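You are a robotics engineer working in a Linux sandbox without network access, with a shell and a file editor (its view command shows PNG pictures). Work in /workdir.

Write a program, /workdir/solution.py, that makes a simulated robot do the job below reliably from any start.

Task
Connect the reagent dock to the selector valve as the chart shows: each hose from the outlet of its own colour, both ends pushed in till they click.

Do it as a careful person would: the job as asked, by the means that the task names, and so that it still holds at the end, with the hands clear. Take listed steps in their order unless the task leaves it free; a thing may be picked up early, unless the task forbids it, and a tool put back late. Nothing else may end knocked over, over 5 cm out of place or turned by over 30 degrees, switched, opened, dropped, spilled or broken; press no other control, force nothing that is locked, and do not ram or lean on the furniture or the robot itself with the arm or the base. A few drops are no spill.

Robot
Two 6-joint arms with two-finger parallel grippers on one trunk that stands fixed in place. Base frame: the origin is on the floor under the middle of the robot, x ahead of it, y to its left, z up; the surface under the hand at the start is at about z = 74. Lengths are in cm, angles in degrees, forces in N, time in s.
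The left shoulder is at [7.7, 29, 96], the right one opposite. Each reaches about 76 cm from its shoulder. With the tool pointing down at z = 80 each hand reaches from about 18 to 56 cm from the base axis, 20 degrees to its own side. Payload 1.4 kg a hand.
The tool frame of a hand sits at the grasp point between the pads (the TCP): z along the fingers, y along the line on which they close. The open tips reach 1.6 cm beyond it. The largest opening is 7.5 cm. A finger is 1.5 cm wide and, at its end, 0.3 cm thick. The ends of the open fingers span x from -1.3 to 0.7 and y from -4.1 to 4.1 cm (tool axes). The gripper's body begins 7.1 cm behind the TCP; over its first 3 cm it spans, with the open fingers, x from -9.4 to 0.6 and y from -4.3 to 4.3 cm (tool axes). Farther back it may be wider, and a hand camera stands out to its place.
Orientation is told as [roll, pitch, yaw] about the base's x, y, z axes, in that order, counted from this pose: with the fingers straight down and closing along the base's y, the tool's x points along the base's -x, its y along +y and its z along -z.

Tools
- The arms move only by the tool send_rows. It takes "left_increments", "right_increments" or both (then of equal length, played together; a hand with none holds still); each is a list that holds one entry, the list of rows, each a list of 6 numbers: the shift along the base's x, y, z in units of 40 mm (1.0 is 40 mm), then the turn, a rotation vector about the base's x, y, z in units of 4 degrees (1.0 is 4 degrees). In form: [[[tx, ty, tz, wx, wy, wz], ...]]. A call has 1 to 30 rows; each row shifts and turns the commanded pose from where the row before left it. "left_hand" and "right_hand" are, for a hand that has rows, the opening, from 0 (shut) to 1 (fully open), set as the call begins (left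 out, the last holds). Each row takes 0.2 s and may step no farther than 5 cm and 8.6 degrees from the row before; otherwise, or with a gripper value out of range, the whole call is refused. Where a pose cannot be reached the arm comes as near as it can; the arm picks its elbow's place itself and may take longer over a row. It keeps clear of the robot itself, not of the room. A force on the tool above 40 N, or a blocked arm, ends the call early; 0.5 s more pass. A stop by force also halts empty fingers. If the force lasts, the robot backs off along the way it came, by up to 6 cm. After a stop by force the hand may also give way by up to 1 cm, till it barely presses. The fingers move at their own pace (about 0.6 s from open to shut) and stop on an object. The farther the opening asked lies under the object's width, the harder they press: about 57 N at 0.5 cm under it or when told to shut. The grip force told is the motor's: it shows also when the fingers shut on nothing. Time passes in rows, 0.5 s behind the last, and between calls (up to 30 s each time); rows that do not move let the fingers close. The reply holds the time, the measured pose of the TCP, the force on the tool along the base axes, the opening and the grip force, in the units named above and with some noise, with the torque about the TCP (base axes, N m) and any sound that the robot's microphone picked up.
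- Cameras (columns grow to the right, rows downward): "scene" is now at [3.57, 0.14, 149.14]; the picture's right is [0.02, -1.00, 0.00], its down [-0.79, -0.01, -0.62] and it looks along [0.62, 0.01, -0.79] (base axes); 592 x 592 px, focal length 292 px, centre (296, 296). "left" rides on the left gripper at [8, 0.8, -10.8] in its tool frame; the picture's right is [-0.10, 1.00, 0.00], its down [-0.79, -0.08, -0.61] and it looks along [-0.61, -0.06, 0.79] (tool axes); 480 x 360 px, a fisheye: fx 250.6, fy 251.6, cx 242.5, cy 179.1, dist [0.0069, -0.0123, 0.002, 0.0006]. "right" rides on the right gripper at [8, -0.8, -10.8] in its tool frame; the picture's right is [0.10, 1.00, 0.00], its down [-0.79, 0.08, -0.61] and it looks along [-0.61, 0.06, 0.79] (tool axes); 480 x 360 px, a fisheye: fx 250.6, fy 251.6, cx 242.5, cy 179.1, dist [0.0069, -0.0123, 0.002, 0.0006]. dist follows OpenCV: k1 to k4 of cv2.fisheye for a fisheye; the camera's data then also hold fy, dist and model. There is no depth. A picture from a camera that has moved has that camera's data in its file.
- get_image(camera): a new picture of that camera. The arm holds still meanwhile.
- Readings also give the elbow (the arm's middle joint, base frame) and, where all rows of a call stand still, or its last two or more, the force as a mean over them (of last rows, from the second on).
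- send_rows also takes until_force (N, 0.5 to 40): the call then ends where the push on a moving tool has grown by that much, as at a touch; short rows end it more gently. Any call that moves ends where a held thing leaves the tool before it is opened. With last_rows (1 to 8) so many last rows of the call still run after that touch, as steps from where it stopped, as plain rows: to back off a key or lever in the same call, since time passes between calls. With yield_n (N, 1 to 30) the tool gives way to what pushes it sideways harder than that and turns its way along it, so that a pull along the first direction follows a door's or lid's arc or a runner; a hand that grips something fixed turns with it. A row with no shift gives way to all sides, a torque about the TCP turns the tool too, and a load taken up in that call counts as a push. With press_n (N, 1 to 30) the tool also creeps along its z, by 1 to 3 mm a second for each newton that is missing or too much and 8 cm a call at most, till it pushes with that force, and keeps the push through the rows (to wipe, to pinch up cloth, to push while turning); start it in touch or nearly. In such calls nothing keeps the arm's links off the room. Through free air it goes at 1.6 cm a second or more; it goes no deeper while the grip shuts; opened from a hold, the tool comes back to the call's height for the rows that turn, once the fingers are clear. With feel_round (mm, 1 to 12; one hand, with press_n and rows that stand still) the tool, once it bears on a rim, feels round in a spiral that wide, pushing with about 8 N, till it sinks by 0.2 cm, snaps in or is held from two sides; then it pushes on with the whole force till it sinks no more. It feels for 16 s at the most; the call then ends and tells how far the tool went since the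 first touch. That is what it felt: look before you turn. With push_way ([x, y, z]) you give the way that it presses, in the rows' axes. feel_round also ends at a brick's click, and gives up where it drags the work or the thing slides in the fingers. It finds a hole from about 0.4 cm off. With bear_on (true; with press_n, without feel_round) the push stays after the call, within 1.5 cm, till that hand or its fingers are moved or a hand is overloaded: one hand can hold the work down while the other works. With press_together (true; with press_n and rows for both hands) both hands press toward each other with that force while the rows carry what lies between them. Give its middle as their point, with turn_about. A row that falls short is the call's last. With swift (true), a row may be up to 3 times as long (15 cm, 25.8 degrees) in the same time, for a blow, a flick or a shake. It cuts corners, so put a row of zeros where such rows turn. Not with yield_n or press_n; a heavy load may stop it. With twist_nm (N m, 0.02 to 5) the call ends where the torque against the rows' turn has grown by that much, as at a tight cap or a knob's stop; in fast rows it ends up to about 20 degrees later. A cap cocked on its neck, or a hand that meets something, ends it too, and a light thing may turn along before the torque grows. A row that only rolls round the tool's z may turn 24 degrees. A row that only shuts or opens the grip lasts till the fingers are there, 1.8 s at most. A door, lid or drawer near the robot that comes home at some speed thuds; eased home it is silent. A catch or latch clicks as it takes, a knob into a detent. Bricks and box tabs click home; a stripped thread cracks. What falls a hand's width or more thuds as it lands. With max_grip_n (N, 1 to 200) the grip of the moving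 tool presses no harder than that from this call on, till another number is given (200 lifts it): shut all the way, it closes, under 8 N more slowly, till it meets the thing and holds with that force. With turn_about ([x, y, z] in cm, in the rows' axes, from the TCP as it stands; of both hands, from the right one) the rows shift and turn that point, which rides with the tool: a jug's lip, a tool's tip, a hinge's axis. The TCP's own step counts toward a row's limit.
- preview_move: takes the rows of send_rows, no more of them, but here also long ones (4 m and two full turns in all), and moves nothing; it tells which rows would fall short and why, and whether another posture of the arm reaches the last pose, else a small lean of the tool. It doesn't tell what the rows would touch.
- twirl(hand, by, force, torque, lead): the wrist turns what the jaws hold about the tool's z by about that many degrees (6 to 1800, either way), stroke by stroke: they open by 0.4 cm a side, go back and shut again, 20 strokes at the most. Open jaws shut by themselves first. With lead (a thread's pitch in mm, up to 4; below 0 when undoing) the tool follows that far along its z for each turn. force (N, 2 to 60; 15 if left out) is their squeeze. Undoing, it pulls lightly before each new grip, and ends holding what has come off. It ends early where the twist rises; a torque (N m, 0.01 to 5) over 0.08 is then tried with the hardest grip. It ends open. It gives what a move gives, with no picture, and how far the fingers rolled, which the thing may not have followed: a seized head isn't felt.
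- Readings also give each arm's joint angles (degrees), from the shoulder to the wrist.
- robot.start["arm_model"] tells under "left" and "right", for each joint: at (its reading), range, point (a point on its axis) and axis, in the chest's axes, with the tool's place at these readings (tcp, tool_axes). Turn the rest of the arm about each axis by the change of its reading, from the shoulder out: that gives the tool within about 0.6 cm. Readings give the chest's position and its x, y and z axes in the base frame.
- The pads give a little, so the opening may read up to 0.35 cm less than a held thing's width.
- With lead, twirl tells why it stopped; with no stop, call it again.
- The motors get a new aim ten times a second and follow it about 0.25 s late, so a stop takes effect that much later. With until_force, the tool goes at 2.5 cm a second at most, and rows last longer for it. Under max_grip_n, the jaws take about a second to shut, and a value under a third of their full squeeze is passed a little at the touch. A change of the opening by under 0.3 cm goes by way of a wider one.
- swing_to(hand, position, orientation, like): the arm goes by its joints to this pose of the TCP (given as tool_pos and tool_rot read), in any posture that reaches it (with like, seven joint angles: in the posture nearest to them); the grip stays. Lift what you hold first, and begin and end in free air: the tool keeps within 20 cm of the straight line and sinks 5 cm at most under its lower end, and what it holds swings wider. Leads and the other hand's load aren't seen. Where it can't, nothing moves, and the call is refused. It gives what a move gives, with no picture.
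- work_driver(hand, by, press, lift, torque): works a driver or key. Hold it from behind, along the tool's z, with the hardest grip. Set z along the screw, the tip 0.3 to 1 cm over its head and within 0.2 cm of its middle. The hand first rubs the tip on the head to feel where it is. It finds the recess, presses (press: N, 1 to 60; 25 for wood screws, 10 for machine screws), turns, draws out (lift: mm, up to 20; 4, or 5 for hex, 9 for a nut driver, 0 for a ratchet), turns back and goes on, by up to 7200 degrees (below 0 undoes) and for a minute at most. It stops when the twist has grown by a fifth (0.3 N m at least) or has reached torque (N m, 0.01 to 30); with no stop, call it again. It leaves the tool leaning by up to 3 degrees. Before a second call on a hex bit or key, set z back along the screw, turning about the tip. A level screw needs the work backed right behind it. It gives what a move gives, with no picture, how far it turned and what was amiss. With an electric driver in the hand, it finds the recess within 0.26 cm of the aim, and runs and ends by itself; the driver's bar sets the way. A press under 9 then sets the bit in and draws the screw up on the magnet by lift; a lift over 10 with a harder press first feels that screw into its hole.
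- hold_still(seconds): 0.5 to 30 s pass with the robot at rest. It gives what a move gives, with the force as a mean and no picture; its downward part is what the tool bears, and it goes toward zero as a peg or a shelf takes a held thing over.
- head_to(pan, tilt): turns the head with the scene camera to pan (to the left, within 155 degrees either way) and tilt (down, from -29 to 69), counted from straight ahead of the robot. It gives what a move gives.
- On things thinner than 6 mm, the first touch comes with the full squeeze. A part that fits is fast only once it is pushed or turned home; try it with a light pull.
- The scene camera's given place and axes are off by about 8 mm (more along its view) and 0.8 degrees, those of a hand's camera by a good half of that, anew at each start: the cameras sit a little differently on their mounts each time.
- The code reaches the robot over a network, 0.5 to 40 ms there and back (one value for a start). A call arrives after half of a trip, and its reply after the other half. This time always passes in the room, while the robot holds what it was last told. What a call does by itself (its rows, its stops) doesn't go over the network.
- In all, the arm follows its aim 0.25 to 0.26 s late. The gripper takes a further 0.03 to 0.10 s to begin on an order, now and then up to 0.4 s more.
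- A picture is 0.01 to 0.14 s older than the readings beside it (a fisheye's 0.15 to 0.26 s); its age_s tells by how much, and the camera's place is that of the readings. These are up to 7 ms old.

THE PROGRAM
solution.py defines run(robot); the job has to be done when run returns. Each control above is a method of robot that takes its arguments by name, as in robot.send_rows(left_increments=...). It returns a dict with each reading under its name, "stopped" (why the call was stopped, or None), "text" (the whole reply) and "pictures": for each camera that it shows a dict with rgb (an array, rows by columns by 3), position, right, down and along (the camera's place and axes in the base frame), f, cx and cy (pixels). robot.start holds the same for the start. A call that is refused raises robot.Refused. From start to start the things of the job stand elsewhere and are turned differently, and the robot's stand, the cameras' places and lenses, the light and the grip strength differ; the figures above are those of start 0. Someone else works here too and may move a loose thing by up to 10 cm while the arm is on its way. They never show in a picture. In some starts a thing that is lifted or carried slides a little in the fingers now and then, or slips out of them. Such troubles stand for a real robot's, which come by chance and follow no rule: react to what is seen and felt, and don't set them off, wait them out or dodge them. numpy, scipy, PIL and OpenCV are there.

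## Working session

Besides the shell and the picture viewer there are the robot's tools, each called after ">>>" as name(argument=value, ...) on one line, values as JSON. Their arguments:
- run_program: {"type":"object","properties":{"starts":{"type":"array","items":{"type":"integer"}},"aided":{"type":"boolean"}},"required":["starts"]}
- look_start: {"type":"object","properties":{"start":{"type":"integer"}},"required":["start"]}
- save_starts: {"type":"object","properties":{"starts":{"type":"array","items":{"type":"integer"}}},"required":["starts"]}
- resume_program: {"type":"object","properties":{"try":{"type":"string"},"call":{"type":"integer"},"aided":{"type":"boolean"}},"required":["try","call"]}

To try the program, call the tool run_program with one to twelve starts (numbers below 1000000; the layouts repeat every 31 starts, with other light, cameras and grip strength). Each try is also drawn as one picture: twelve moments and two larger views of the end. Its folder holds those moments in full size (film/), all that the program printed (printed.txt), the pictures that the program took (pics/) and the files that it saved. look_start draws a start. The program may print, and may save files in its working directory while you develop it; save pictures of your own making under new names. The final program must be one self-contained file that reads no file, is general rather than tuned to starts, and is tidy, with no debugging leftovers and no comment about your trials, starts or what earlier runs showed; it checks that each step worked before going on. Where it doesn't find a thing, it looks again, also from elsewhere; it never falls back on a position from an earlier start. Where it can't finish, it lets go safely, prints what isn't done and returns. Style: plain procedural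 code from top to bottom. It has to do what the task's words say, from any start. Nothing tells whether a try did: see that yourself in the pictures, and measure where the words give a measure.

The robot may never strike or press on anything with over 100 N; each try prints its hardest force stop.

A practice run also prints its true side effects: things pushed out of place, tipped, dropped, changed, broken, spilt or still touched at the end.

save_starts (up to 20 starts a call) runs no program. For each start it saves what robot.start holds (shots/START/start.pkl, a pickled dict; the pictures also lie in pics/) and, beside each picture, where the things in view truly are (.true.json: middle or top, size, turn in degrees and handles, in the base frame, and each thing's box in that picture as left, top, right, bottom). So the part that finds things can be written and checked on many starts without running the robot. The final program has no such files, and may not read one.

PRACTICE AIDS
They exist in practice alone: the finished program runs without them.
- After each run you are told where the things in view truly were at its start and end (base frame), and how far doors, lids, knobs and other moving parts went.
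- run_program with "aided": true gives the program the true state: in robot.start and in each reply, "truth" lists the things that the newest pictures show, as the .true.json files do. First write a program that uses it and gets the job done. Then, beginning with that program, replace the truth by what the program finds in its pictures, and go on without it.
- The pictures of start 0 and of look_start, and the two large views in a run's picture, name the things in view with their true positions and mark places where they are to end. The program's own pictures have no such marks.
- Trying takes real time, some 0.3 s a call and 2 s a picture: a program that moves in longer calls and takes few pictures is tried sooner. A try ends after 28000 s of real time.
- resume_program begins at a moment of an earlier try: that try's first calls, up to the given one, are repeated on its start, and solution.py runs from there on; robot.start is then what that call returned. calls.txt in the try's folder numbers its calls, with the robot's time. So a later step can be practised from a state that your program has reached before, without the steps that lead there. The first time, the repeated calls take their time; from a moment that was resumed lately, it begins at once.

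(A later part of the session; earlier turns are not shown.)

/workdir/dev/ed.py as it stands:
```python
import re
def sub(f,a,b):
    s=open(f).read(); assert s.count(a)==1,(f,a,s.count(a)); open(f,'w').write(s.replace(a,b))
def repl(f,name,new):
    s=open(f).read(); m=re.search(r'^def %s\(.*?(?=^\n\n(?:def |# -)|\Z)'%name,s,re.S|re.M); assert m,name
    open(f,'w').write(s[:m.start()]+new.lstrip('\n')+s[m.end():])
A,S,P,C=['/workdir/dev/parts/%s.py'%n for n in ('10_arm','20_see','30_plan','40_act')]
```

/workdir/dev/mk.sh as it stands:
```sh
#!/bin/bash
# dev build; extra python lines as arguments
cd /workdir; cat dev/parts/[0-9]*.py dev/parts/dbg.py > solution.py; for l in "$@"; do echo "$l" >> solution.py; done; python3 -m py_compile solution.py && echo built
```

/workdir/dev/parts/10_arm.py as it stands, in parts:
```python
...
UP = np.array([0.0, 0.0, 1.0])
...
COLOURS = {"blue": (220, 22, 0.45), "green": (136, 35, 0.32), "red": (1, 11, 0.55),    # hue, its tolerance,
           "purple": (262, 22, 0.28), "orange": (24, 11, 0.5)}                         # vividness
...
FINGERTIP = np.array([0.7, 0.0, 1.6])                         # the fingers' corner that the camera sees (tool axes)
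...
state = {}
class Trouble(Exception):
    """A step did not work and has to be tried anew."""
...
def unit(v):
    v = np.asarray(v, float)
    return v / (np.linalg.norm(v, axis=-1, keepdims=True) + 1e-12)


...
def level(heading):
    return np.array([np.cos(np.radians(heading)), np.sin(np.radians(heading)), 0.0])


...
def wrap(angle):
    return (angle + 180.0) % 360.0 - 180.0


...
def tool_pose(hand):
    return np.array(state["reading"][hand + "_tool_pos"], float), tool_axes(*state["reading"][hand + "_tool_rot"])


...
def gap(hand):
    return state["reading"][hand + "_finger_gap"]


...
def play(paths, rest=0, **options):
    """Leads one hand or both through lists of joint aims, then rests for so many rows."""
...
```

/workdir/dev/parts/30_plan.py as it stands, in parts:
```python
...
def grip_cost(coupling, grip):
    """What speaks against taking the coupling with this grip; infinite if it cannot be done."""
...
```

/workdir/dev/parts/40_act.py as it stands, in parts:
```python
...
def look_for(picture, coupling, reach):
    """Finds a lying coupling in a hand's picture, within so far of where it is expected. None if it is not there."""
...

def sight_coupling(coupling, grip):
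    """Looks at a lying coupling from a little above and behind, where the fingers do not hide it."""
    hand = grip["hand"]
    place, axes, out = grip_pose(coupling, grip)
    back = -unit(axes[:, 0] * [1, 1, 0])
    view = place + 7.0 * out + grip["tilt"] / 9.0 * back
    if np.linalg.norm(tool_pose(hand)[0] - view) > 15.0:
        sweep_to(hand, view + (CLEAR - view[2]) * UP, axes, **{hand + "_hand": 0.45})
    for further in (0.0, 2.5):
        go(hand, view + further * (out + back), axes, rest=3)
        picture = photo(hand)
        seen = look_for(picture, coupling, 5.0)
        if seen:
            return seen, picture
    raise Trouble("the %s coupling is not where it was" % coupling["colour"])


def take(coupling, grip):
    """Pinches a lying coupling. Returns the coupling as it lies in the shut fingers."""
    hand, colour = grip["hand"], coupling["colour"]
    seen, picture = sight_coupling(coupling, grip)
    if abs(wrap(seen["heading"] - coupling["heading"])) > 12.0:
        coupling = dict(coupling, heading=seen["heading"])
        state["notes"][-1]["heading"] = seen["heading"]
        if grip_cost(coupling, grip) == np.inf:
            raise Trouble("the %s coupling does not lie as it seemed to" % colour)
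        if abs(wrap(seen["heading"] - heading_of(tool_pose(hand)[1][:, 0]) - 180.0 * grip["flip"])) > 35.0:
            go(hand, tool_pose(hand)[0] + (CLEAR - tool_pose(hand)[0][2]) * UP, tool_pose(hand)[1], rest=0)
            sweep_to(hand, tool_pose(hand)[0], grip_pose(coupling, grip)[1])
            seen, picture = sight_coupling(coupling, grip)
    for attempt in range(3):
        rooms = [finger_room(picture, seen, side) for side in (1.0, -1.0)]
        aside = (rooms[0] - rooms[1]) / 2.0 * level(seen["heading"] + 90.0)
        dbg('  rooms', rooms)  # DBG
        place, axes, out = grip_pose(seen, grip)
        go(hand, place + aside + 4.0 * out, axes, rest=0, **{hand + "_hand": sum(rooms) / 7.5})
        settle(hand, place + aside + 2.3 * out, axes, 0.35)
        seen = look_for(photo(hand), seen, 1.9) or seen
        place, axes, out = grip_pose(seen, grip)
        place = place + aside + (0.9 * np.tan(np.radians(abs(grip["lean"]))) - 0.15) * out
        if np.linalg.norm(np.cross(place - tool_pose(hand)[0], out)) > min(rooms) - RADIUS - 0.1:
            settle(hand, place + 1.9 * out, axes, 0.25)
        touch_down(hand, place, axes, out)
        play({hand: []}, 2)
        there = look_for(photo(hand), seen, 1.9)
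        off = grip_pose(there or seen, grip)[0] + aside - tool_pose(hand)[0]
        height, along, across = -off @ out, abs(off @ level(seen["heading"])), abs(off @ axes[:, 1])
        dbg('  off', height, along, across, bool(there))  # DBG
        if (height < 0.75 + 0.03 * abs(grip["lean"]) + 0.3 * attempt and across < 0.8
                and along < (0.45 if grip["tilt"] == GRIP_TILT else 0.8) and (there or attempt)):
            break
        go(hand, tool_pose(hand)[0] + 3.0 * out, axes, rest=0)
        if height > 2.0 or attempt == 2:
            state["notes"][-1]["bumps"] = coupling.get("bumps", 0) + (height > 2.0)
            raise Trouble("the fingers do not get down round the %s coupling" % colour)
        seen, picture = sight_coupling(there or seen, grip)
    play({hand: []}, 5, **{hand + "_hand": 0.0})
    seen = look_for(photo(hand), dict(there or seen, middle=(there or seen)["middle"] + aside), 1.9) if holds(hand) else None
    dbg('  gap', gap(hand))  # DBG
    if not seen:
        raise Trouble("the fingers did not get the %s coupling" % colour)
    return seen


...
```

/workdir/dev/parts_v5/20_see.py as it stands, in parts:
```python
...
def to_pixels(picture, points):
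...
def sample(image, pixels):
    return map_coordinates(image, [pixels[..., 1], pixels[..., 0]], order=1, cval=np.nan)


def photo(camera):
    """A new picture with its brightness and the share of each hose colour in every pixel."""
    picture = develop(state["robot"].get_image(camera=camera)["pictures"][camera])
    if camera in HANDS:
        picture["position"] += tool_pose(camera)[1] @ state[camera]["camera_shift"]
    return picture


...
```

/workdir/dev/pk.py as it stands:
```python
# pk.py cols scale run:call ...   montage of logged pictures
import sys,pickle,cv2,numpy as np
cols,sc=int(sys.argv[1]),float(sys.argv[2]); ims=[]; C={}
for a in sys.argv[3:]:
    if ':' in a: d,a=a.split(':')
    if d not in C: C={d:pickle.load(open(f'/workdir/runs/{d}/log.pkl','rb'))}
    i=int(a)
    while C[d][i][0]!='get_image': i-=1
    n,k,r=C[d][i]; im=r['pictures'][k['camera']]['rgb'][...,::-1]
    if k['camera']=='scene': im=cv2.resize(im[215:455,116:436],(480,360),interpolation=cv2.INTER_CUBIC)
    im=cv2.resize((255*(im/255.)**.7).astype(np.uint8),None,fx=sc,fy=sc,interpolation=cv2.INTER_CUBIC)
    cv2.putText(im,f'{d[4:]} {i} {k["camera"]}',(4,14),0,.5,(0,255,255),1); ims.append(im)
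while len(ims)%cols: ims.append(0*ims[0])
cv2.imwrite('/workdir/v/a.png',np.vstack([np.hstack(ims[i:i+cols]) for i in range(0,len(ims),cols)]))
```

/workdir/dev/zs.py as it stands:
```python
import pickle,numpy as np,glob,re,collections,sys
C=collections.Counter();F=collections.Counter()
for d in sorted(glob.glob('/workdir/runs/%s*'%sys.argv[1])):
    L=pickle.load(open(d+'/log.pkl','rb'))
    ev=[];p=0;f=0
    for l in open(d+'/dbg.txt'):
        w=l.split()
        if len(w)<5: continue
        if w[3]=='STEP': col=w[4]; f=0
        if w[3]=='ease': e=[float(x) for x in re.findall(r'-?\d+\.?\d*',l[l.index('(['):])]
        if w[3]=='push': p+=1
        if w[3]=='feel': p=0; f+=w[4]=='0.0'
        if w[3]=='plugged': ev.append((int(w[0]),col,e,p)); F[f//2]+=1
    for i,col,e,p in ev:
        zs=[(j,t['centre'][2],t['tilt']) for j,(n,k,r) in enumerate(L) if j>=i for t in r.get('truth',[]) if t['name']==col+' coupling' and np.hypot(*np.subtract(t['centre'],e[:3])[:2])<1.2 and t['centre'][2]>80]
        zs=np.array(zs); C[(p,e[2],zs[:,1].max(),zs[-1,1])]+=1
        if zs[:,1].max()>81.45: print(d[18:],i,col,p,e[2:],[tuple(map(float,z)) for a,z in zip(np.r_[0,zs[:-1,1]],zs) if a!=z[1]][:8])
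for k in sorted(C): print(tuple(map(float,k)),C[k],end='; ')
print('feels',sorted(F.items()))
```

```bash
cd /workdir; cat > /tmp/e.py <<'EOF'
exec(open('/workdir/dev/ed.py').read())
sub(C,'''def sight_coupling(coupling, grip):''','''def give_way(hand, picture, coupling):
    """Another hose that lies between the open fingers would be lifted along, so it is connected first."""
    colour, (place, axes) = coupling["colour"], tool_pose(hand)
    along, across = np.mgrid[-1.2:0.5:0.1, -1.0:1.01:0.05]
    between = to_pixels(picture, (place + axes @ FINGERTIP) * [1, 1, 0] + (coupling["middle"][2] - 0.45) * UP
                        + along[..., None] * level(coupling["heading"])
                        + across[..., None] * (gap(hand) / 2 - 0.1) * unit(axes[:, 1] * [1, 1, 0]))
    for other in COLOURS:
        free_to_wait = len(state["open"][colour]) == 2 and (other, colour) not in state["crossings"]
        if other != colour and state["open"][other] and free_to_wait:
            if (sample(picture["share"][other], between) > 0.4).any(1).mean() > 0.4:
                state["crossings"].append((other, colour))
                state["notes"].pop()
                raise Trouble("the %s hose lies against the %s coupling" % (other, colour))


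def sight_coupling(coupling, grip):''')
sub(C,'''        there = look_for(photo(hand), seen, 1.9)
        off =''','''        picture = photo(hand)
        there = look_for(picture, seen, 1.9)
        off =''')
sub(C,'''    play({hand: []}, 5, **{hand + "_hand": 0.0})
    seen = look_for(photo(hand), dict(there''','''    give_way(hand, picture, there or seen)
    play({hand: []}, 5, **{hand + "_hand": 0.0})
    seen = look_for(photo(hand), dict(there''')
EOF
python3 /tmp/e.py; dev/mk.sh
```

```text
built
```

>>> run_program(starts=[108,110,111,112,113,116,118,121,122,102,37,43], aided=true)

```text
start 108: the program ran to its end; ended at 758 s after 588 calls; force stops 0; side effects: none; picture: runs/051_start108/film.png
truly, at the start (base frame, cm): blue hose middle [28.4, 5.6, 74.3]; blue coupling middle [27.3, 32.8, 74.7], turned 4.0 degrees; blue coupling middle [29.9, -21.6, 74.6], turned 3.0 degrees; green hose middle [38.5, -2.0, 74.3]; green coupling middle [38.8, 25.3, 74.7], turned 1.0 degrees; green coupling middle [38.8, -29.3, 74.6], turned 0.0 degrees; red hose middle [23.2, -6.5, 74.3]; red coupling middle [24.4, 20.8, 74.7], turned -1.0 degrees; red coupling middle [22.5, -33.7, 74.6], turned -2.0 degrees; purple hose middle [42.9, 7.3, 74.3]; purple coupling middle [45.8, 34.4, 74.7], turned -5.0 degrees; purple coupling middle [40.4, -19.8, 74.6], turned -6.0 degrees; orange hose middle [34.8, 5.2, 74.3]; orange coupling middle [34.0, 32.4, 74.7], turned 3.0 degrees; orange coupling middle [36.1, -22.0, 74.6], turned 2.0 degrees; reagent dock middle [53.3, 13.8, 77.3], turned -85.0 degrees
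truly, at the end (base frame, cm): blue hose middle [48.3, 7.1, 83.1]; blue coupling middle [48.1, 23.8, 81.4], turned -156.0 degrees; blue coupling middle [48.8, -11.5, 81.4], turned -160.0 degrees; green hose middle [50.0, -0.7, 83.1]; green coupling middle [48.6, 18.6, 81.4], turned 160.0 degrees; green coupling middle [48.6, -19.9, 81.4], turned -162.0 degrees; red hose middle [48.5, 8.5, 83.7]; red coupling middle [49.1, 13.4, 81.4], turned -154.0 degrees; red coupling middle [49.0, -7.3, 81.6], turned -159.0 degrees; purple hose middle [48.7, -4.0, 82.8]; purple coupling middle [49.5, 8.2, 81.4], turned -154.0 degrees; purple coupling middle [48.5, -24.1, 81.4], turned -20.0 degrees; orange hose middle [45.7, -7.3, 80.6]; orange coupling middle [49.9, 3.1, 81.4], turned 161.0 degrees; orange coupling middle [48.7, -15.7, 81.4], turned -160.0 degrees; head block middle [30.0, 52.6, 74.7], turned -90.0 degrees

start 110: the program ran to its end; ended at 745 s after 555 calls; force stops 0; side effects: none; picture: runs/051_start110/film.png
truly, at the start (base frame, cm): blue hose middle [28.8, 0.8, 74.3]; blue coupling middle [25.4, 27.9, 74.7], turned 15.0 degrees; blue coupling middle [32.3, -26.3, 74.6], turned 5.0 degrees; green hose middle [38.5, 8.0, 74.3]; green coupling middle [38.8, 35.3, 74.7], turned 1.0 degrees; green coupling middle [38.8, -19.3, 74.6], turned 0.0 degrees; red hose middle [25.8, 9.4, 74.3]; red coupling middle [26.6, 36.7, 74.7], turned 0.0 degrees; red coupling middle [25.5, -17.8, 74.6], turned -1.0 degrees; purple hose middle [43.6, 5.7, 74.3]; purple coupling middle [43.8, 33.0, 74.7], turned 1.0 degrees; purple coupling middle [43.8, -21.5, 74.6], turned 0.0 degrees; orange hose middle [33.9, 10.6, 74.3]; orange coupling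 middle [33.6, 37.9, 74.7], turned 2.0 degrees; orange coupling middle [34.6, -16.6, 74.6], turned 1.0 degrees; reagent dock middle [53.9, 24.3, 77.3], turned -91.0 degrees
truly, at the end (base frame, cm): blue hose middle [47.1, 17.1, 81.9]; blue coupling middle [49.9, 34.8, 81.4], turned 148.0 degrees; blue coupling middle [47.3, -0.8, 81.4], turned -156.0 degrees; green hose middle [53.5, 11.3, 87.5]; green coupling middle [49.8, 29.6, 81.4], turned -158.0 degrees; green coupling middle [47.3, -9.2, 81.4], turned -158.0 degrees; red hose middle [47.5, 18.5, 82.3]; red coupling middle [49.7, 24.4, 81.4], turned -160.0 degrees; red coupling middle [47.3, 3.4, 81.4], turned -157.0 degrees; purple hose middle [46.6, 3.3, 81.0]; purple coupling middle [49.5, 19.2, 81.4], turned 157.0 degrees; purple coupling middle [47.3, -13.4, 81.4], turned -157.0 degrees; orange hose middle [44.0, 7.7, 79.8]; orange coupling middle [49.4, 14.0, 81.4], turned 156.0 degrees; orange coupling middle [47.3, -5.0, 81.4], turned -158.0 degrees; head block middle [30.0, 62.6, 74.7], turned -90.0 degrees
Trying again: the fingers did not get the purple coupling

start 111: the program ran to its end; ended at 691 s after 555 calls; force stops 0; side effects: none; picture: runs/051_start111/film.png
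truly, at the start (base frame, cm): blue hose middle [31.7, 12.0, 74.3]; blue coupling middle [32.0, 39.3, 74.7], turned 1.0 degrees; blue coupling middle [32.0, -15.3, 74.6], turned 0.0 degrees; green hose middle [38.6, -0.6, 74.3]; green coupling middle [39.9, 26.7, 74.7], turned -1.0 degrees; green coupling middle [37.7, -27.8, 74.6], turned -2.0 degrees; red hose middle [27.5, 3.8, 74.3]; red coupling middle [28.2, 31.0, 74.7], turned 0.0 degrees; red coupling middle [27.4, -23.5, 74.6], turned -1.0 degrees; purple hose middle [45.6, 17.3, 74.3]; purple coupling middle [49.1, 44.3, 74.6], turned -5.0 degrees; purple coupling middle [42.4, -9.7, 74.6], turned -7.0 degrees; orange hose middle [35.1, 11.0, 74.3]; orange coupling middle [35.4, 38.3, 74.7], turned 1.0 degrees; orange coupling middle [35.4, -16.3, 74.6], turned 0.0 degrees; reagent dock middle [53.2, 24.8, 77.3], turned -85.0 degrees
truly, at the end (base frame, cm): blue hose middle [51.7, 19.1, 84.9]; blue coupling middle [52.2, 35.4, 81.4], turned -165.0 degrees; blue coupling middle [49.8, -0.5, 81.4], turned -165.0 degrees; green hose middle [55.5, 11.3, 87.3]; green coupling middle [51.7, 30.2, 81.4], turned -161.0 degrees; green coupling middle [48.7, -8.8, 81.4], turned -166.0 degrees; red hose middle [53.1, 17.5, 84.9]; red coupling middle [51.2, 25.0, 81.4], turned -164.0 degrees; red coupling middle [50.4, 3.7, 81.4], turned -166.0 degrees; purple hose middle [55.6, 4.4, 86.1]; purple coupling middle [50.8, 19.8, 81.4], turned 152.0 degrees; purple coupling middle [48.1, -12.9, 81.4], turned -118.0 degrees; orange hose middle [47.5, 3.8, 81.1]; orange coupling middle [50.4, 14.7, 81.4], turned 152.0 degrees; orange coupling middle [49.3, -4.6, 81.4], turned -165.0 degrees; head block middle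 [30.0, 62.6, 74.7], turned -90.0 degrees

start 112: the program ran to its end; ended at 588 s after 463 calls; force stops 0; side effects: none; picture: runs/051_start112/film.png
truly, at the start (base frame, cm): blue hose middle [29.3, -5.1, 74.3]; blue coupling middle [29.1, 22.2, 74.7], turned 2.0 degrees; blue coupling middle [30.0, -32.3, 74.6], turned 1.0 degrees; green hose middle [42.4, -6.5, 74.3]; green coupling middle [42.3, 20.8, 74.7], turned 2.0 degrees; green coupling middle [43.0, -33.7, 74.6], turned 1.0 degrees; red hose middle [33.7, -3.4, 74.3]; red coupling middle [33.2, 23.9, 74.7], turned 3.0 degrees; red coupling middle [34.6, -30.6, 74.6], turned 2.0 degrees; purple hose middle [45.1, 0.0, 74.3]; purple coupling middle [45.6, 27.2, 74.7], turned 0.0 degrees; purple coupling middle [45.1, -27.3, 74.6], turned 0.0 degrees; orange hose middle [40.0, 0.5, 74.3]; orange coupling middle [39.6, 27.8, 74.7], turned 2.0 degrees; orange coupling middle [40.8, -26.7, 74.6], turned 1.0 degrees; reagent dock middle [57.4, 15.8, 77.3], turned -94.0 degrees
truly, at the end (base frame, cm): blue hose middle [51.8, 9.5, 84.8]; blue coupling middle [53.9, 26.5, 81.4], turned -160.0 degrees; blue coupling middle [54.4, -9.6, 81.4], turned -168.0 degrees; green hose middle [58.1, 2.5, 88.2]; green coupling middle [53.5, 21.3, 81.4], turned -165.0 degrees; green coupling middle [53.3, -17.9, 81.4], turned -166.0 degrees; red hose middle [50.8, 6.9, 82.0]; red coupling middle [53.1, 16.1, 81.4], turned 150.0 degrees; red coupling middle [55.0, -5.5, 81.4], turned -165.0 degrees; purple hose middle [60.1, -6.1, 85.5]; purple coupling middle [52.8, 11.0, 81.4], turned 146.0 degrees; purple coupling middle [52.8, -22.1, 81.4], turned -165.0 degrees; orange hose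 middle [54.2, -6.5, 83.3]; orange coupling middle [52.4, 5.8, 81.4], turned 151.0 degrees; orange coupling middle [53.9, -13.8, 81.4], turned -167.0 degrees; head block middle [35.0, 52.6, 74.7], turned -90.0 degrees

start 113: the program ran to its end; ended at 586 s after 466 calls; force stops 0; side effects: none; picture: runs/051_start113/film.png
truly, at the start (base frame, cm): blue hose middle [31.7, 7.0, 74.3]; blue coupling middle [32.0, 34.3, 74.7], turned 1.0 degrees; blue coupling middle [32.0, -20.3, 74.6], turned 0.0 degrees; green hose middle [38.5, 3.0, 74.3]; green coupling middle [38.8, 30.3, 74.7], turned 1.0 degrees; green coupling middle [38.8, -24.3, 74.6], turned 0.0 degrees; red hose middle [27.6, -2.3, 74.3]; red coupling middle [25.9, 24.9, 74.7], turned 5.0 degrees; red coupling middle [29.7, -29.5, 74.6], turned 4.0 degrees; purple hose middle [42.1, 0.8, 74.3]; purple coupling middle [42.3, 28.1, 74.7], turned 1.0 degrees; purple coupling middle [42.4, -26.4, 74.6], turned 0.0 degrees; orange hose middle [35.1, 6.0, 74.3]; orange coupling middle [35.4, 33.3, 74.7], turned 1.0 degrees; orange coupling middle [35.4, -21.3, 74.6], turned 0.0 degrees; reagent dock middle [52.9, 20.8, 77.3], turned -86.0 degrees
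truly, at the end (base frame, cm): blue hose middle [56.3, 15.6, 87.3]; blue coupling middle [47.9, 30.9, 81.4], turned -108.0 degrees; blue coupling middle [53.1, -4.4, 81.4], turned -168.0 degrees; green hose middle [55.1, 8.0, 87.5]; green coupling middle [48.3, 25.7, 81.4], turned -154.0 degrees; green coupling middle [51.6, -12.7, 81.4], turned -167.0 degrees; red hose middle [48.0, 11.9, 81.8]; red coupling middle [48.7, 20.5, 81.4], turned -153.0 degrees; red coupling middle [53.8, -0.2, 81.4], turned -167.0 degrees; purple hose middle [49.1, -0.4, 81.6]; purple coupling middle [49.1, 15.3, 81.4], turned 142.0 degrees; purple coupling middle [50.9, -16.8, 81.4], turned -166.0 degrees; orange hose middle [51.5, -0.2, 83.1]; orange coupling middle [49.5, 10.1, 81.4], turned 163.0 degrees; orange coupling middle [52.3, -8.6, 81.4], turned -126.0 degrees; head block middle [30.0, 57.6, 74.7], turned -90.0 degrees

start 116: the program ran to its end; ended at 663 s after 517 calls; force stops 0; side effects: none; picture: runs/051_start116/film.png
truly, at the start (base frame, cm): blue hose middle [38.4, 13.0, 74.3]; blue coupling middle [40.8, 40.2, 74.7], turned -3.0 degrees; blue coupling middle [36.5, -14.1, 74.6], turned -4.0 degrees; green hose middle [43.5, 3.0, 74.3]; green coupling middle [43.8, 30.3, 74.6], turned 1.0 degrees; green coupling middle [43.8, -24.3, 74.6], turned 0.0 degrees; red hose middle [27.3, 0.6, 74.3]; red coupling middle [27.3, 27.9, 74.7], turned 2.0 degrees; red coupling middle [27.7, -26.6, 74.6], turned 1.0 degrees; purple hose middle [49.6, 2.3, 74.3]; purple coupling middle [47.3, 29.5, 74.7], turned 6.0 degrees; purple coupling middle [52.3, -24.8, 74.6], turned 5.0 degrees; orange hose middle [39.9, 0.3, 74.3]; orange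 coupling middle [41.9, 27.4, 74.7], turned -5.0 degrees; orange coupling middle [39.7, -26.9, 74.6], turned 0.0 degrees; reagent dock middle [58.2, 20.4, 77.3], turned -85.0 degrees
truly, at the end (base frame, cm): blue hose middle [54.9, 15.7, 85.1]; blue coupling middle [53.1, 30.5, 81.4], turned -154.0 degrees; blue coupling middle [55.1, -4.0, 81.4], turned -160.0 degrees; green hose middle [60.0, 8.0, 87.0]; green coupling middle [53.6, 25.3, 81.4], turned -157.0 degrees; green coupling middle [55.0, -12.3, 81.4], turned -160.0 degrees; red hose middle [52.4, 14.9, 81.4]; red coupling middle [54.0, 20.1, 81.4], turned -159.0 degrees; red coupling middle [55.0, 0.3, 81.4], turned -161.0 degrees; purple hose middle [62.6, -0.6, 85.3]; purple coupling middle [54.4, 14.9, 81.4], turned 160.0 degrees; purple coupling middle [55.0, -16.6, 81.4], turned -160.0 degrees; orange hose middle [54.2, -3.2, 82.5]; orange coupling middle [54.8, 9.7, 81.4], turned 159.0 degrees; orange coupling middle [55.0, -8.2, 81.4], turned -159.0 degrees; head block middle [35.0, 57.6, 74.7], turned -90.0 degrees

start 118: the program ran to its end; ended at 594 s after 451 calls; force stops 0; side effects: none; picture: runs/051_start118/film.png
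truly, at the start (base frame, cm): blue hose middle [27.4, -0.6, 74.4]; blue coupling middle [24.6, 26.2, 74.7], turned 1.0 degrees; blue coupling middle [31.9, -27.3, 74.6], turned 8.0 degrees; green hose middle [40.2, 2.4, 74.3]; green coupling middle [37.7, 29.6, 74.7], turned 7.0 degrees; green coupling middle [43.1, -24.7, 74.6], turned 6.0 degrees; red hose middle [27.1, 13.1, 74.3]; red coupling middle [28.0, 40.3, 74.7], turned -1.0 degrees; red coupling middle [26.4, -14.0, 74.6], turned 2.0 degrees; purple hose middle [41.0, 9.8, 74.3]; purple coupling middle [39.5, 37.0, 74.7], turned 4.0 degrees; purple coupling middle [43.0, -17.4, 74.6], turned 4.0 degrees; orange hose middle [34.1, 10.4, 74.3]; orange coupling middle [34.6, 37.7, 74.7], turned 0.0 degrees; orange coupling middle [34.2, -16.8, 74.6], turned 0.0 degrees; reagent dock middle [52.4, 25.1, 77.3], turned -92.0 degrees
truly, at the end (base frame, cm): blue hose middle [46.5, 18.4, 81.1]; blue coupling middle [48.5, 35.6, 81.4], turned 157.0 degrees; blue coupling middle [49.2, 0.6, 81.4], turned -157.0 degrees; green hose middle [53.7, 12.2, 88.8]; green coupling middle [48.3, 30.4, 81.4], turned -159.0 degrees; green coupling middle [49.3, -7.8, 81.4], turned -157.0 degrees; red hose middle [48.7, 9.3, 83.9]; red coupling middle [48.1, 25.2, 81.4], turned 155.0 degrees; red coupling middle [49.1, 4.8, 81.4], turned 159.0 degrees; purple hose middle [47.3, 3.4, 80.2]; purple coupling middle [48.0, 20.0, 81.4], turned 172.0 degrees; purple coupling middle [49.4, -12.0, 81.4], turned -142.0 degrees; orange hose middle [57.4, 6.3, 85.4]; orange coupling middle [47.8, 14.8, 81.4], turned 155.0 degrees; orange coupling middle [49.2, -3.6, 81.4], turned -157.0 degrees; head block middle [30.0, 62.6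, 74.7], turned -90.0 degrees

start 121: the program ran to its end; ended at 580 s after 443 calls; force stops 0; side effects: none; picture: runs/051_start121/film.png
truly, at the start (base frame, cm): blue hose middle [31.7, 17.0, 74.3]; blue coupling middle [32.0, 44.3, 74.7], turned 1.0 degrees; blue coupling middle [32.0, -10.3, 74.6], turned 0.0 degrees; green hose middle [37.7, 6.3, 74.3]; green coupling middle [40.2, 33.4, 74.7], turned -4.0 degrees; green coupling middle [35.7, -20.9, 74.6], turned -4.0 degrees; red hose middle [24.2, 1.9, 74.3]; red coupling middle [24.4, 29.2, 74.7], turned 1.0 degrees; red coupling middle [24.6, -25.3, 74.6], turned 0.0 degrees; purple hose middle [41.3, 18.0, 74.3]; purple coupling middle [40.4, 45.3, 74.7], turned 3.0 degrees; purple coupling middle [42.6, -9.2, 74.6], turned 2.0 degrees; orange hose middle [36.5, 16.6, 74.3]; orange coupling middle [36.2, 43.9, 74.7], turned 1.0 degrees; orange coupling middle [39.6, -10.2, 74.7], turned 14.0 degrees; reagent dock middle [53.2, 26.6, 77.3], turned -89.0 degrees
truly, at the end (base frame, cm): blue hose middle [49.6, 22.7, 85.3]; blue coupling middle [48.8, 36.9, 81.4], turned -156.0 degrees; blue coupling middle [48.1, 3.6, 81.4], turned -156.0 degrees; green hose middle [54.7, 14.4, 87.5]; green coupling middle [48.9, 31.7, 81.4], turned -159.0 degrees; green coupling middle [48.1, -4.8, 81.4], turned -157.0 degrees; red hose middle [47.3, 17.2, 82.3]; red coupling middle [49.0, 26.5, 81.4], turned 115.0 degrees; red coupling middle [48.1, 7.8, 81.4], turned -158.0 degrees; purple hose middle [56.0, 6.7, 86.4]; purple coupling middle [49.1, 21.3, 81.4], turned 157.0 degrees; purple coupling middle [48.1, -9.0, 81.4], turned -149.0 degrees; orange hose middle [49.4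, 9.6, 80.7]; orange coupling middle [49.2, 16.1, 81.4], turned 160.0 degrees; orange coupling middle [48.1, -0.6, 81.4], turned -67.0 degrees; reagent dock middle [53.2, 26.6, 77.3], turned -89.0 degrees

start 122: the program ran to its end; ended at 674 s after 510 calls; force stops 0; side effects: none; picture: runs/051_start122/film.png
truly, at the start (base frame, cm): blue hose middle [36.0, -9.5, 74.3]; blue coupling middle [37.1, 17.7, 74.7], turned -1.0 degrees; blue coupling middle [35.4, -36.7, 74.6], turned -2.0 degrees; green hose middle [45.5, -9.1, 74.3]; green coupling middle [44.4, 18.0, 74.7], turned 4.0 degrees; green coupling middle [48.2, -36.1, 74.6], turned 7.0 degrees; red hose middle [28.6, 0.3, 74.3]; red coupling middle [28.8, 27.5, 74.7], turned 1.0 degrees; red coupling middle [28.8, -27.0, 74.6], turned 0.0 degrees; purple hose middle [46.8, 4.5, 74.3]; purple coupling middle [45.2, 31.8, 74.6], turned -179.0 degrees; purple coupling middle [49.3, -22.7, 74.7], turned -171.0 degrees; orange hose middle [39.6, 1.3, 74.3]; orange coupling middle [38.8, 28.6, 74.7], turned 3.0 degrees; orange coupling middle [40.9, -25.9, 74.6], turned 2.0 degrees; head block middle [35.0, 52.6, 74.7], turned -90.0 degrees
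truly, at the end (base frame, cm): blue hose middle [55.3, 7.9, 84.9]; blue coupling middle [54.3, 24.5, 81.4], turned 159.0 degrees; blue coupling middle [54.3, -11.4, 81.4], turned -164.0 degrees; green hose middle [59.5, 0.6, 87.1]; green coupling middle [54.4, 19.3, 81.4], turned -155.0 degrees; green coupling middle [53.7, -19.8, 81.4], turned -164.0 degrees; red hose middle [53.2, 8.1, 82.1]; red coupling middle [54.5, 14.1, 81.4], turned -155.0 degrees; red coupling middle [54.6, -7.2, 81.4], turned -161.0 degrees; purple hose middle [60.3, -6.1, 85.8]; purple coupling middle [54.6, 8.9, 81.4], turned -158.0 degrees; purple coupling middle [53.4, -24.0, 81.4], turned -164.0 degrees; orange hose middle [52.5, -6.4, 80.5]; orange coupling middle [54.7, 3.7, 81.4], turned 160.0 degrees; orange coupling middle [54.0, -15.6, 81.4], turned -162.0 degrees; head block middle [35.0, 52.6, 74.7], turned -90.0 degrees
Trying again: the fingers do not get down round the green coupling

start 102: the program ran to its end; ended at 702 s after 550 calls; force stops 0; side effects: none; picture: runs/051_start102/film.png
truly, at the start (base frame, cm): blue hose middle [34.0, 22.0, 74.3]; blue coupling middle [37.5, 49.1, 74.7], turned -6.0 degrees; blue coupling middle [30.9, -5.0, 74.6], turned -7.0 degrees; green hose middle [38.5, 8.0, 74.3]; green coupling middle [38.8, 35.3, 74.7], turned 1.0 degrees; green coupling middle [38.8, -19.3, 74.6], turned 0.0 degrees; red hose middle [27.8, 14.3, 74.3]; red coupling middle [31.2, 41.4, 74.7], turned -6.0 degrees; red coupling middle [24.7, -12.8, 74.6], turned -7.0 degrees; purple hose middle [42.6, 7.3, 74.3]; purple coupling middle [42.2, 34.5, 74.7], turned 2.0 degrees; purple coupling middle [43.5, -20.0, 74.6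], turned 1.0 degrees; orange hose middle [35.6, 14.7, 74.3]; orange coupling middle [38.0, 41.9, 74.7], turned -4.0 degrees; orange coupling middle [33.7, -12.5, 74.6], turned -4.0 degrees; reagent dock middle [52.0, 25.6, 77.3], turned -91.0 degrees
truly, at the end (base frame, cm): blue hose middle [49.8, 16.2, 84.8]; blue coupling middle [47.9, 36.1, 81.4], turned 161.0 degrees; blue coupling middle [50.0, -1.4, 81.4], turned 155.0 degrees; green hose middle [53.1, 10.4, 87.7]; green coupling middle [47.9, 30.9, 81.4], turned 155.0 degrees; green coupling middle [49.3, -9.7, 81.4], turned 157.0 degrees; red hose middle [49.7, 9.9, 84.6]; red coupling middle [47.8, 25.7, 81.4], turned 156.0 degrees; red coupling middle [50.3, 2.8, 81.4], turned 154.0 degrees; purple hose middle [55.4, 3.4, 85.5]; purple coupling middle [47.8, 20.5, 81.4], turned 156.0 degrees; purple coupling middle [49.0, -13.9, 81.4], turned -160.0 degrees; orange hose middle [50.5, 5.4, 81.1]; orange coupling middle [47.7, 15.3, 81.4], turned 157.0 degrees; orange coupling middle [49.6, -5.6, 81.4], turned -115.0 degrees; head block middle [30.0, 62.6, 74.7], turned -90.0 degrees
Trying again: the orange hose lies against the green coupling

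start 37: the program ran to its end; ended at 734 s after 546 calls; force stops 0; side effects: none; picture: runs/051_start37/film.png
truly, at the start (base frame, cm): blue hose middle [31.7, 12.0, 74.3]; blue coupling middle [32.0, 39.3, 74.7], turned 1.0 degrees; blue coupling middle [32.0, -15.3, 74.6], turned 0.0 degrees; green hose middle [40.9, 0.1, 74.3]; green coupling middle [36.8, 27.0, 74.7], turned 10.0 degrees; green coupling middle [45.6, -26.7, 74.6], turned 3.0 degrees; red hose middle [28.1, 4.3, 74.3]; red coupling middle [25.0, 31.4, 74.7], turned 8.0 degrees; red coupling middle [31.7, -22.7, 74.6], turned 7.0 degrees; purple hose middle [41.6, 9.7, 74.3]; purple coupling middle [41.3, 36.8, 74.7], turned 10.0 degrees; purple coupling middle [41.2, -17.5, 74.6], turned 2.0 degrees; orange hose middle [35.1, 11.0, 74.3]; orange coupling middle [35.4, 38.3, 74.7], turned 1.0 degrees; orange coupling middle [35.4, -16.3, 74.6], turned 0.0 degrees; reagent dock middle [52.9, 24.4, 77.3], turned -96.0 degrees
truly, at the end (base frame, cm): blue hose middle [48.8, 18.9, 85.0]; blue coupling middle [49.8, 35.2, 81.4], turned -164.0 degrees; blue coupling middle [47.3, -0.8, 81.4], turned -156.0 degrees; green hose middle [53.9, 10.3, 87.0]; green coupling middle [49.3, 30.1, 81.4], turned -178.0 degrees; green coupling middle [47.3, -9.2, 81.4], turned -157.0 degrees; red hose middle [45.7, 16.6, 81.7]; red coupling middle [48.7, 24.9, 81.4], turned 154.0 degrees; red coupling middle [47.3, 3.4, 81.4], turned -157.0 degrees; purple hose middle [53.7, 4.9, 86.2]; purple coupling middle [48.1, 19.7, 81.4], turned -163.0 degrees; purple coupling middle [47.3, -13.4, 81.3], turned 165.0 degrees; orange hose middle [48.1, 5.7, 81.2]; orange coupling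 middle [47.6, 14.6, 81.4], turned 155.0 degrees; orange coupling middle [47.3, -5.0, 81.4], turned -110.0 degrees; head block middle [30.0, 62.6, 74.7], turned -90.0 degrees
Trying again: the arm was stopped: stopped in row 5 (left hand): the arm was blocked; the commanded pose is now the measured one

start 43: the program ran to its end; ended at 658 s after 507 calls; force stops 0; side effects: none; picture: runs/051_start43/film.png
truly, at the start (base frame, cm): blue hose middle [30.3, -3.4, 74.3]; blue coupling middle [31.7, 23.9, 74.7], turned -2.0 degrees; blue coupling middle [29.4, -30.6, 74.6], turned -2.0 degrees; green hose middle [47.6, -1.6, 74.3]; green coupling middle [44.8, 25.4, 74.7], turned 8.0 degrees; green coupling middle [51.2, -28.5, 74.6], turned 5.0 degrees; red hose middle [35.6, 13.1, 74.3]; red coupling middle [40.4, 39.9, 74.7], turned -9.0 degrees; red coupling middle [31.3, -13.8, 74.6], turned -10.0 degrees; purple hose middle [47.4, -0.3, 74.3]; purple coupling middle [48.5, 27.0, 74.7], turned 0.0 degrees; purple coupling middle [46.8, -27.5, 74.6], turned 2.0 degrees; orange hose middle [36.5, 0.0, 74.3]; orange coupling middle [39.3, 27.1, 74.7], turned -5.0 degrees; orange coupling middle [34.1, -27.1, 74.6], turned -5.0 degrees; head block middle [35.0, 57.6, 74.7], turned -90.0 degrees
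truly, at the end (base frame, cm): blue hose middle [54.2, 14.2, 85.1]; blue coupling middle [54.9, 29.9, 81.4], turned -157.0 degrees; blue coupling middle [54.4, -5.2, 81.4], turned -157.0 degrees; green hose middle [60.2, 6.5, 86.1]; green coupling middle [54.7, 24.7, 81.4], turned -159.0 degrees; green coupling middle [54.3, -13.6, 81.4], turned -157.0 degrees; red hose middle [51.5, 8.4, 81.1]; red coupling middle [54.4, 19.5, 81.4], turned 159.0 degrees; red coupling middle [54.5, -1.0, 81.4], turned -157.0 degrees; purple hose middle [53.8, -1.2, 83.4]; purple coupling middle [54.2, 14.3, 81.4], turned 158.0 degrees; purple coupling middle [54.3, -17.8, 81.4], turned 164.0 degrees; orange hose middle [53.2, -5.1, 82.2]; orange coupling middle [54.0, 9.1, 81.4], turned 157.0 degrees; orange coupling middle [54.4, -9.4, 81.4], turned -158.0 degrees; head block middle [35.0, 57.6, 74.7], turned -90.0 degrees
Trying again: the red hose lies against the orange coupling
```

```bash
cd /workdir; grep -E "STEP|push|ease|late|TROUBLE|plugged" runs/051_start108/dbg.txt | cut -c1-190 | tail -14; echo; grep -B12 -A3 TROUBLE runs/051_start37/dbg.txt | cut -c1-250; grep -h "late click" runs/051*/dbg.txt; python3 dev/zs.py 051
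```

```text
 459   928  607.4     push [48.08 -6.35 79.32] [-5.4, -0.5, 20.5] ([48.8, -7.3, 81.6], -161.0, 2) []
 460   929  608.4     ease [48.45 -6.46 80.  ] [-2.1, -0.7, 2.8] ([48.8, -7.3, 81.6], -161.0, 2)
 477   975  627.0     push [48.08 -6.36 79.37] [-5.7, -1.0, 20.5] ([48.8, -7.3, 81.6], -161.0, 2) []
 478   977  628.0     ease [48.44 -6.46 80.03] [-2.3, -0.5, 2.3] ([48.8, -7.3, 81.6], -161.0, 2)
 519  1096  672.7     push [48.08 -6.35 79.38] [-8.8, -4.0, 20.0] ([48.8, -7.3, 81.6], -160.0, 2) []
 520  1097  673.6     ease [48.44 -6.45 80.02] [-1.4, -1.3, 2.6] ([48.8, -7.3, 81.6], -160.0, 2)
 538  1158  692.8     push [48.09 -6.37 79.38] [-5.7, -1.6, 19.8] ([48.8, -7.3, 81.6], -160.0, 2) []
 539  1165  695.0     push [47.81 -6.4  78.56] [-7.2, -1.6, 25.5] ([48.8, -7.3, 81.5], -160.0, 2) ['heard: snap']
 540  1168  695.9     ease [48.42 -6.44 79.78] [-4.5, -1.2, 4.6] ([48.8, -7.3, 81.4], -160.0, 2)
 540  1168  695.9   plugged [-0.29  0.12] [-0.26  0.04]
 546  1187  705.3 STEP red dock [21.8 18.5 74.7] 133.98 {'hand': 'left', 'tilt': 27.0, 'flip': False, 'lean': 0.0, 'cost': np.float64(0.0)} plug  true ([21.7, 19.0, 74.6], -137.0, 90)
 581  1270  748.3     push [49.04 13.64 77.87] [-6.9, 0.4, 19.7] ([49.1, 13.4, 81.4], -154.0, 2) ['heard: snap']
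 582  1272  749.3     ease [49.35 13.62 78.29] [-3.1, -1.0, 1.9] ([49.1, 13.4, 81.4], -154.0, 2)
 582  1272  749.3   plugged [-0.04  0.09] [-0.14  0.13]

  91   150  113.4     feel 0.6 [-0.38 -0.03 -0.07] ([46.7, -9.4, 82.6], -157.0, 1) [0.36 0.22] -0.01
  92   151  114.4     feel 0.8 [-0.02  0.05 -0.07] ([47.1, -9.3, 82.6], -157.0, 1) [0.39 0.19] -0.06
  93   152  115.3     feel 1.0 [ 0.25  0.17 -0.41] ([47.4, -9.2, 82.3], -156.0, 1) [0.39 0.09] -0.41
  95   156  118.5     push [46.82 -8.71 78.81] [-5.6, -1.3, 21.8] ([47.3, -9.2, 81.3], -157.0, 0) ['heard: snap']
  96   157  119.5     ease [47.18 -8.74 79.38] [-4.0, -1.4, 2.6] ([47.3, -9.2, 81.4], -157.0, 1)
  96   157  119.5   plugged [-0.05 -0.1 ] [-0.11 -0.08]
 102   164  129.2   follow dock (array([0., 0., 0.]), np.float64(0.0), np.float32(1.0))
 102   164  129.2   follow valve (array([-0.2,  0. ,  0. ]), np.float64(0.0), np.float32(0.66))
 102   167  129.2 STEP green dock [34.75 25.75 74.7 ] 94.27 {'hand': 'left', 'tilt': 27.0, 'flip': False, 'lean': 0.0, 'cost': np.float64(0.0)} plug  true ([36.5, 25.6, 74.6], -176.0, 90)
 105   173  138.1   look (array([36.71, 24.92, 74.51]), -90) agree 1.0 true ([36.5, 25.6, 74.6], -176.0, 90)
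 109   179  146.9   look (array([35.91, 24.88, 74.3 ]), 89) agree 1.0 true ([36.5, 25.6, 74.6], -176.0, 90)
 109   179  146.9   rooms [1.0, 1.6]
 112   184  155.3 TROUBLE the arm was stopped: stopped in row 5 (left hand): the arm was blocked; the commanded pose is now the measured one
 118   191  167.5   follow dock (array([0., 0., 0.]), np.float64(0.0), np.float32(1.0))
 118   191  167.5   follow valve (array([-0.2,  0. ,  0. ]), np.float64(0.0), np.float32(0.66))
 118   195  167.5 STEP green dock [34.75 25.75 74.7 ] -90.18 {'hand': 'left', 'tilt': 27.0, 'flip': False, 'lean': -15.0, 'cost': np.float64(1.875)} plug  true ([36.5, 25.6, 74.6], -176.0, 90)
start108 540 red 2 [81.4, -160.0, 2.0] [(540.0, 81.4, 2.0), (541.0, 81.6, 4.0)]
(1.0, 81.3, 81.4, 81.3) 1; (1.0, 81.3, 81.4, 81.4) 20; (1.0, 81.4, 81.4, 81.4) 98; (2.0, 81.4, 81.6, 81.6) 1; feels [(1, 95), (2, 8), (3, 16), (6, 1)]
```

```bash
cd /workdir; awk '$1>=425 && $1<=541' runs/051_start108/dbg.txt | grep -E "STEP|brush|wide|near|no click" | cut -c1-120 | head -30; python3 dev/pk.py 3 1.1 051_start37:102 105 109 051_start108:448 466 546
```

```text
 426   820  571.1   near None [0, 0] nose [47.03 -6.16 84.65] true ([47.3, -7.0, 86.0], -161.0, 3)
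 429   831  574.5   near None [0, 0] nose [48.39 -6.58 82.84] true ([48.7, -7.3, 84.4], -161.0, 3)
 442   870  589.2     no click, depth 0.23
 443   876  591.4     brush 180.0 [-0.72  0.06  4.09] [-0.8, -1.3, -6.4]
 445   883  593.0     brush 180.0 [1.44 0.19 4.81] [-8.0, -5.4, 1.2]
 447   891  595.3     brush 180.0 [1.62 0.35 0.49] [-0.3, 1.0, 5.2]
 449   900  597.4     brush 180.0 [-1.97  0.44 -0.08] [6.5, 3.8, -3.1]
 451   906  599.1     brush 180.0 [-0.94  0.21  0.24] [-6.3, -3.7, 3.8]
 460   929  608.4     no click, depth 1.32
 461   936  610.7     brush 100.0 [-0.59 -0.09  4.09] [0.3, -1.0, -7.0]
 463   940  612.4     brush 100.0 [-0.39 -1.7   4.19] [5.0, 5.5, -3.6]
 465   947  614.7     brush 100.0 [-0.26 -1.54  0.05] [-0.5, 1.4, 5.0]
 467   954  616.8     brush 100.0 [-0.71  2.14 -0.05] [-5.5, -6.2, 2.5]
 469   959  618.7     brush 100.0 [-1.02  0.26 -0.09] [5.8, 5.8, -4.3]
 478   977  628.0     no click, depth 1.29
 479   983  630.3     brush -100.0 [-0.58 -0.09  4.19] [0.3, -1.5, -6.4]
 481   988  632.0     brush -100.0 [0.12 2.28 5.06] [-5.6, -7.7, 0.6]
 483   996  634.5     brush -100.0 [0.05 2.03 0.11] [-0.3, 0.9, 4.2]
 485  1005  636.6     brush -100.0 [-0.7  -1.05 -0.05] [5.9, 6.6, -4.9]
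 487  1010  638.1     brush -100.0 [-1.16  0.52  0.06] [-4.3, -6.5, 3.2]
 501  1052  651.7   wide (array([49.24, -6.55, 81.02]), array([ 0.07, -2.21,  1.66])) (np.float64(0.7587092687869964), a
 504  1061  656.0   near (array([48.85, -6.75, 81.09]), array([ 0.1 , -2.34,  1.18])) (np.float64(0.83051083590169), arr
 507  1068  659.0   near None [0, 0] nose [48.13 -6.67 82.83] true ([48.4, -7.3, 84.4], -161.0, 2)
 520  1097  673.6     no click, depth 1.09
 521  1102  676.0     brush 180.0 [-0.28  0.    4.41] [0.2, -1.5, -5.8]
 523  1107  677.7     brush 180.0 [ 1.64 -0.18  4.75] [-6.9, -4.3, 1.3]
 525  1114  680.0     brush 180.0 [2.   0.1  0.62] [-0.8, -0.2, 6.4]
 527  1121  682.1     brush 180.0 [-1.87  0.3   0.09] [6.6, 3.2, -4.8]
 529  1127  683.6     brush 180.0 [-0.91  0.15  0.13] [-6.4, -3.8, 2.9]
```

View /workdir/v/a.png

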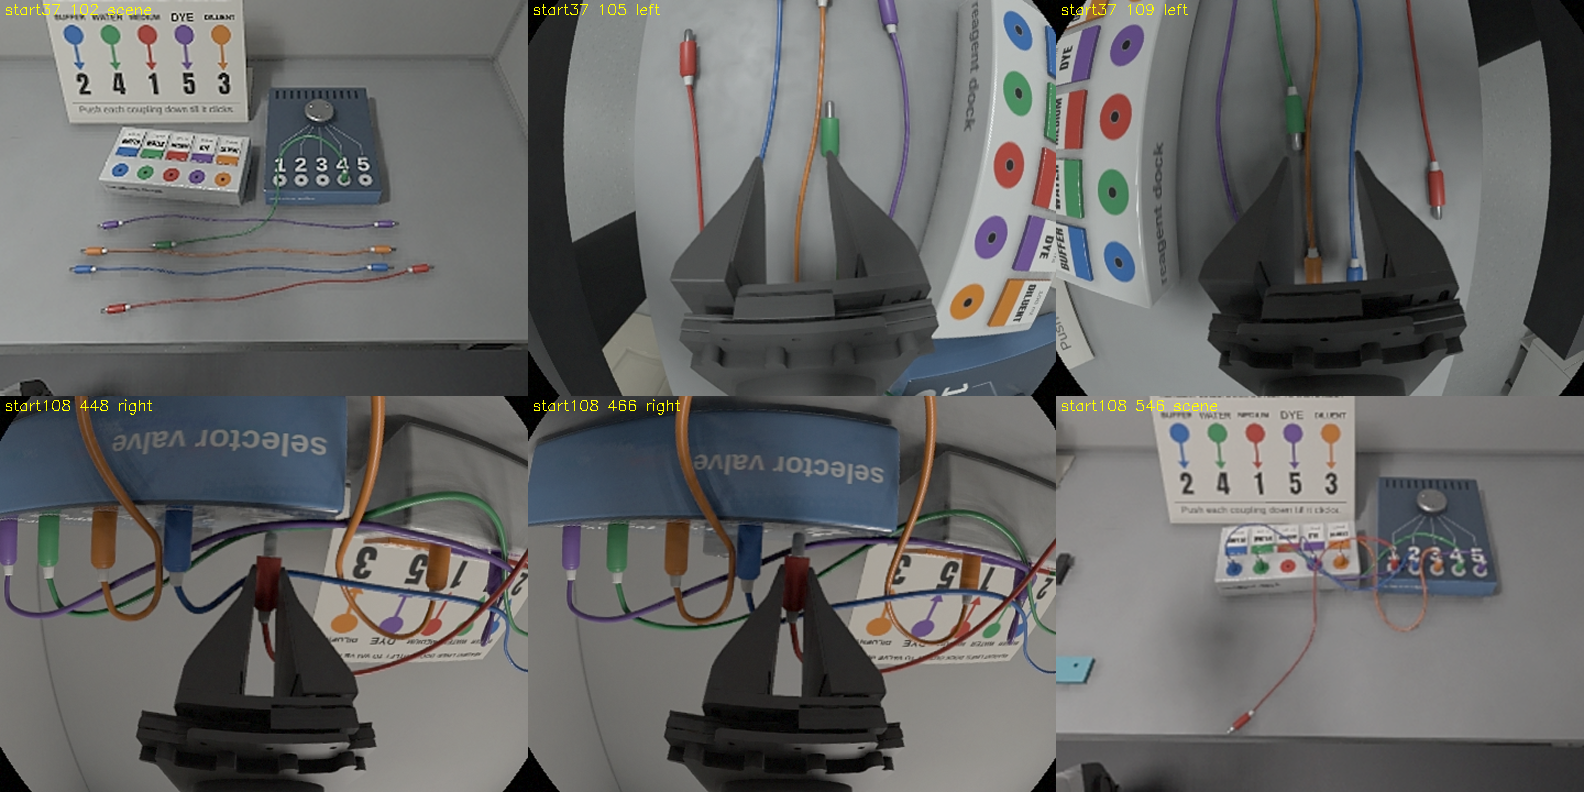

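```bash
cd /workdir; cat > /tmp/e.py <<'EOF'
exec(open('/workdir/dev/ed.py').read())
s=open(C).read()
a=s.index('    if abs(wrap(seen["heading"] - coupling["heading"])) > 12.0:')
b=s.index('    for attempt in range(3):\n        rooms')
s=s[:a]+'''    if abs(wrap(seen["heading"] - coupling["heading"])) > 90.0:
        # A finger may have hidden the hose, which tells the coupling's two ends apart.
        seen, picture = sight_coupling(dict(coupling, middle=seen["middle"]), grip)
    turned = abs(wrap(seen["heading"] - coupling["heading"]))
    if turned > 12.0:
        coupling = dict(coupling, heading=seen["heading"])
        state["notes"][-1]["heading"] = seen["heading"]
        if turned > 35.0 or grip_cost(coupling, grip) == np.inf:
            raise Trouble("the %s coupling does not lie as it seemed to" % colour)
'''+s[b:]
s=s.replace('''        seen, picture = sight_coupling(there or seen, grip)
''','''        again, picture = sight_coupling(there or seen, grip)
        seen = again if abs(wrap(again["heading"] - seen["heading"])) < 35.0 else there or seen
''')
open(C,'w').write(s)
EOF
python3 /tmp/e.py; sed -n '/^def take(/,/^def take_at_face/p' dev/parts/40_act.py | head -60; dev/mk.sh
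```

```text
def take(coupling, grip):
    """Pinches a lying coupling. Returns the coupling as it lies in the shut fingers."""
    hand, colour = grip["hand"], coupling["colour"]
    seen, picture = sight_coupling(coupling, grip)
    if abs(wrap(seen["heading"] - coupling["heading"])) > 90.0:
        # A finger may have hidden the hose, which tells the coupling's two ends apart.
        seen, picture = sight_coupling(dict(coupling, middle=seen["middle"]), grip)
    turned = abs(wrap(seen["heading"] - coupling["heading"]))
    if turned > 12.0:
        coupling = dict(coupling, heading=seen["heading"])
        state["notes"][-1]["heading"] = seen["heading"]
        if turned > 35.0 or grip_cost(coupling, grip) == np.inf:
            raise Trouble("the %s coupling does not lie as it seemed to" % colour)
    for attempt in range(3):
        rooms = [finger_room(picture, seen, side) for side in (1.0, -1.0)]
        aside = (rooms[0] - rooms[1]) / 2.0 * level(seen["heading"] + 90.0)
        dbg('  rooms', rooms)  # DBG
        place, axes, out = grip_pose(seen, grip)
        go(hand, place + aside + 4.0 * out, axes, rest=0, **{hand + "_hand": sum(rooms) / 7.5})
        settle(hand, place + aside + 2.3 * out, axes, 0.35)
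        seen = look_for(photo(hand), seen, 1.9) or seen
        place, axes, out = grip_pose(seen, grip)
        place = place + aside + (0.9 * np.tan(np.radians(abs(grip["lean"]))) - 0.15) * out
        if np.linalg.norm(np.cross(place - tool_pose(hand)[0], out)) > min(rooms) - RADIUS - 0.1:
            settle(hand, place + 1.9 * out, axes, 0.25)
        touch_down(hand, place, axes, out)
        play({hand: []}, 2)
        picture = photo(hand)
        there = look_for(picture, seen, 1.9)
        off = grip_pose(there or seen, grip)[0] + aside - tool_pose(hand)[0]
        height, along, across = -off @ out, abs(off @ level(seen["heading"])), abs(off @ axes[:, 1])
        dbg('  off', height, along, across, bool(there))  # DBG
        if (height < 0.75 + 0.03 * abs(grip["lean"]) + 0.3 * attempt and across < 0.8
                and along < (0.45 if grip["tilt"] == GRIP_TILT else 0.8) and (there or attempt)):
            break
        go(hand, tool_pose(hand)[0] + 3.0 * out, axes, rest=0)
        if height > 2.0 or attempt == 2:
            state["notes"][-1]["bumps"] = coupling.get("bumps", 0) + (height > 2.0)
            raise Trouble("the fingers do not get down round the %s coupling" % colour)
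        again, picture = sight_coupling(there or seen, grip)
        seen = again if abs(wrap(again["heading"] - seen["heading"])) < 35.0 else there or seen
    give_way(hand, picture, there or seen)
    play({hand: []}, 5, **{hand + "_hand": 0.0})
    seen = look_for(photo(hand), dict(there or seen, middle=(there or seen)["middle"] + aside), 1.9) if holds(hand) else None
    dbg('  gap', gap(hand))  # DBG
    if not seen:
        raise Trouble("the fingers did not get the %s coupling" % colour)
    return seen


def take_at_face(coupling, grip):
built
```

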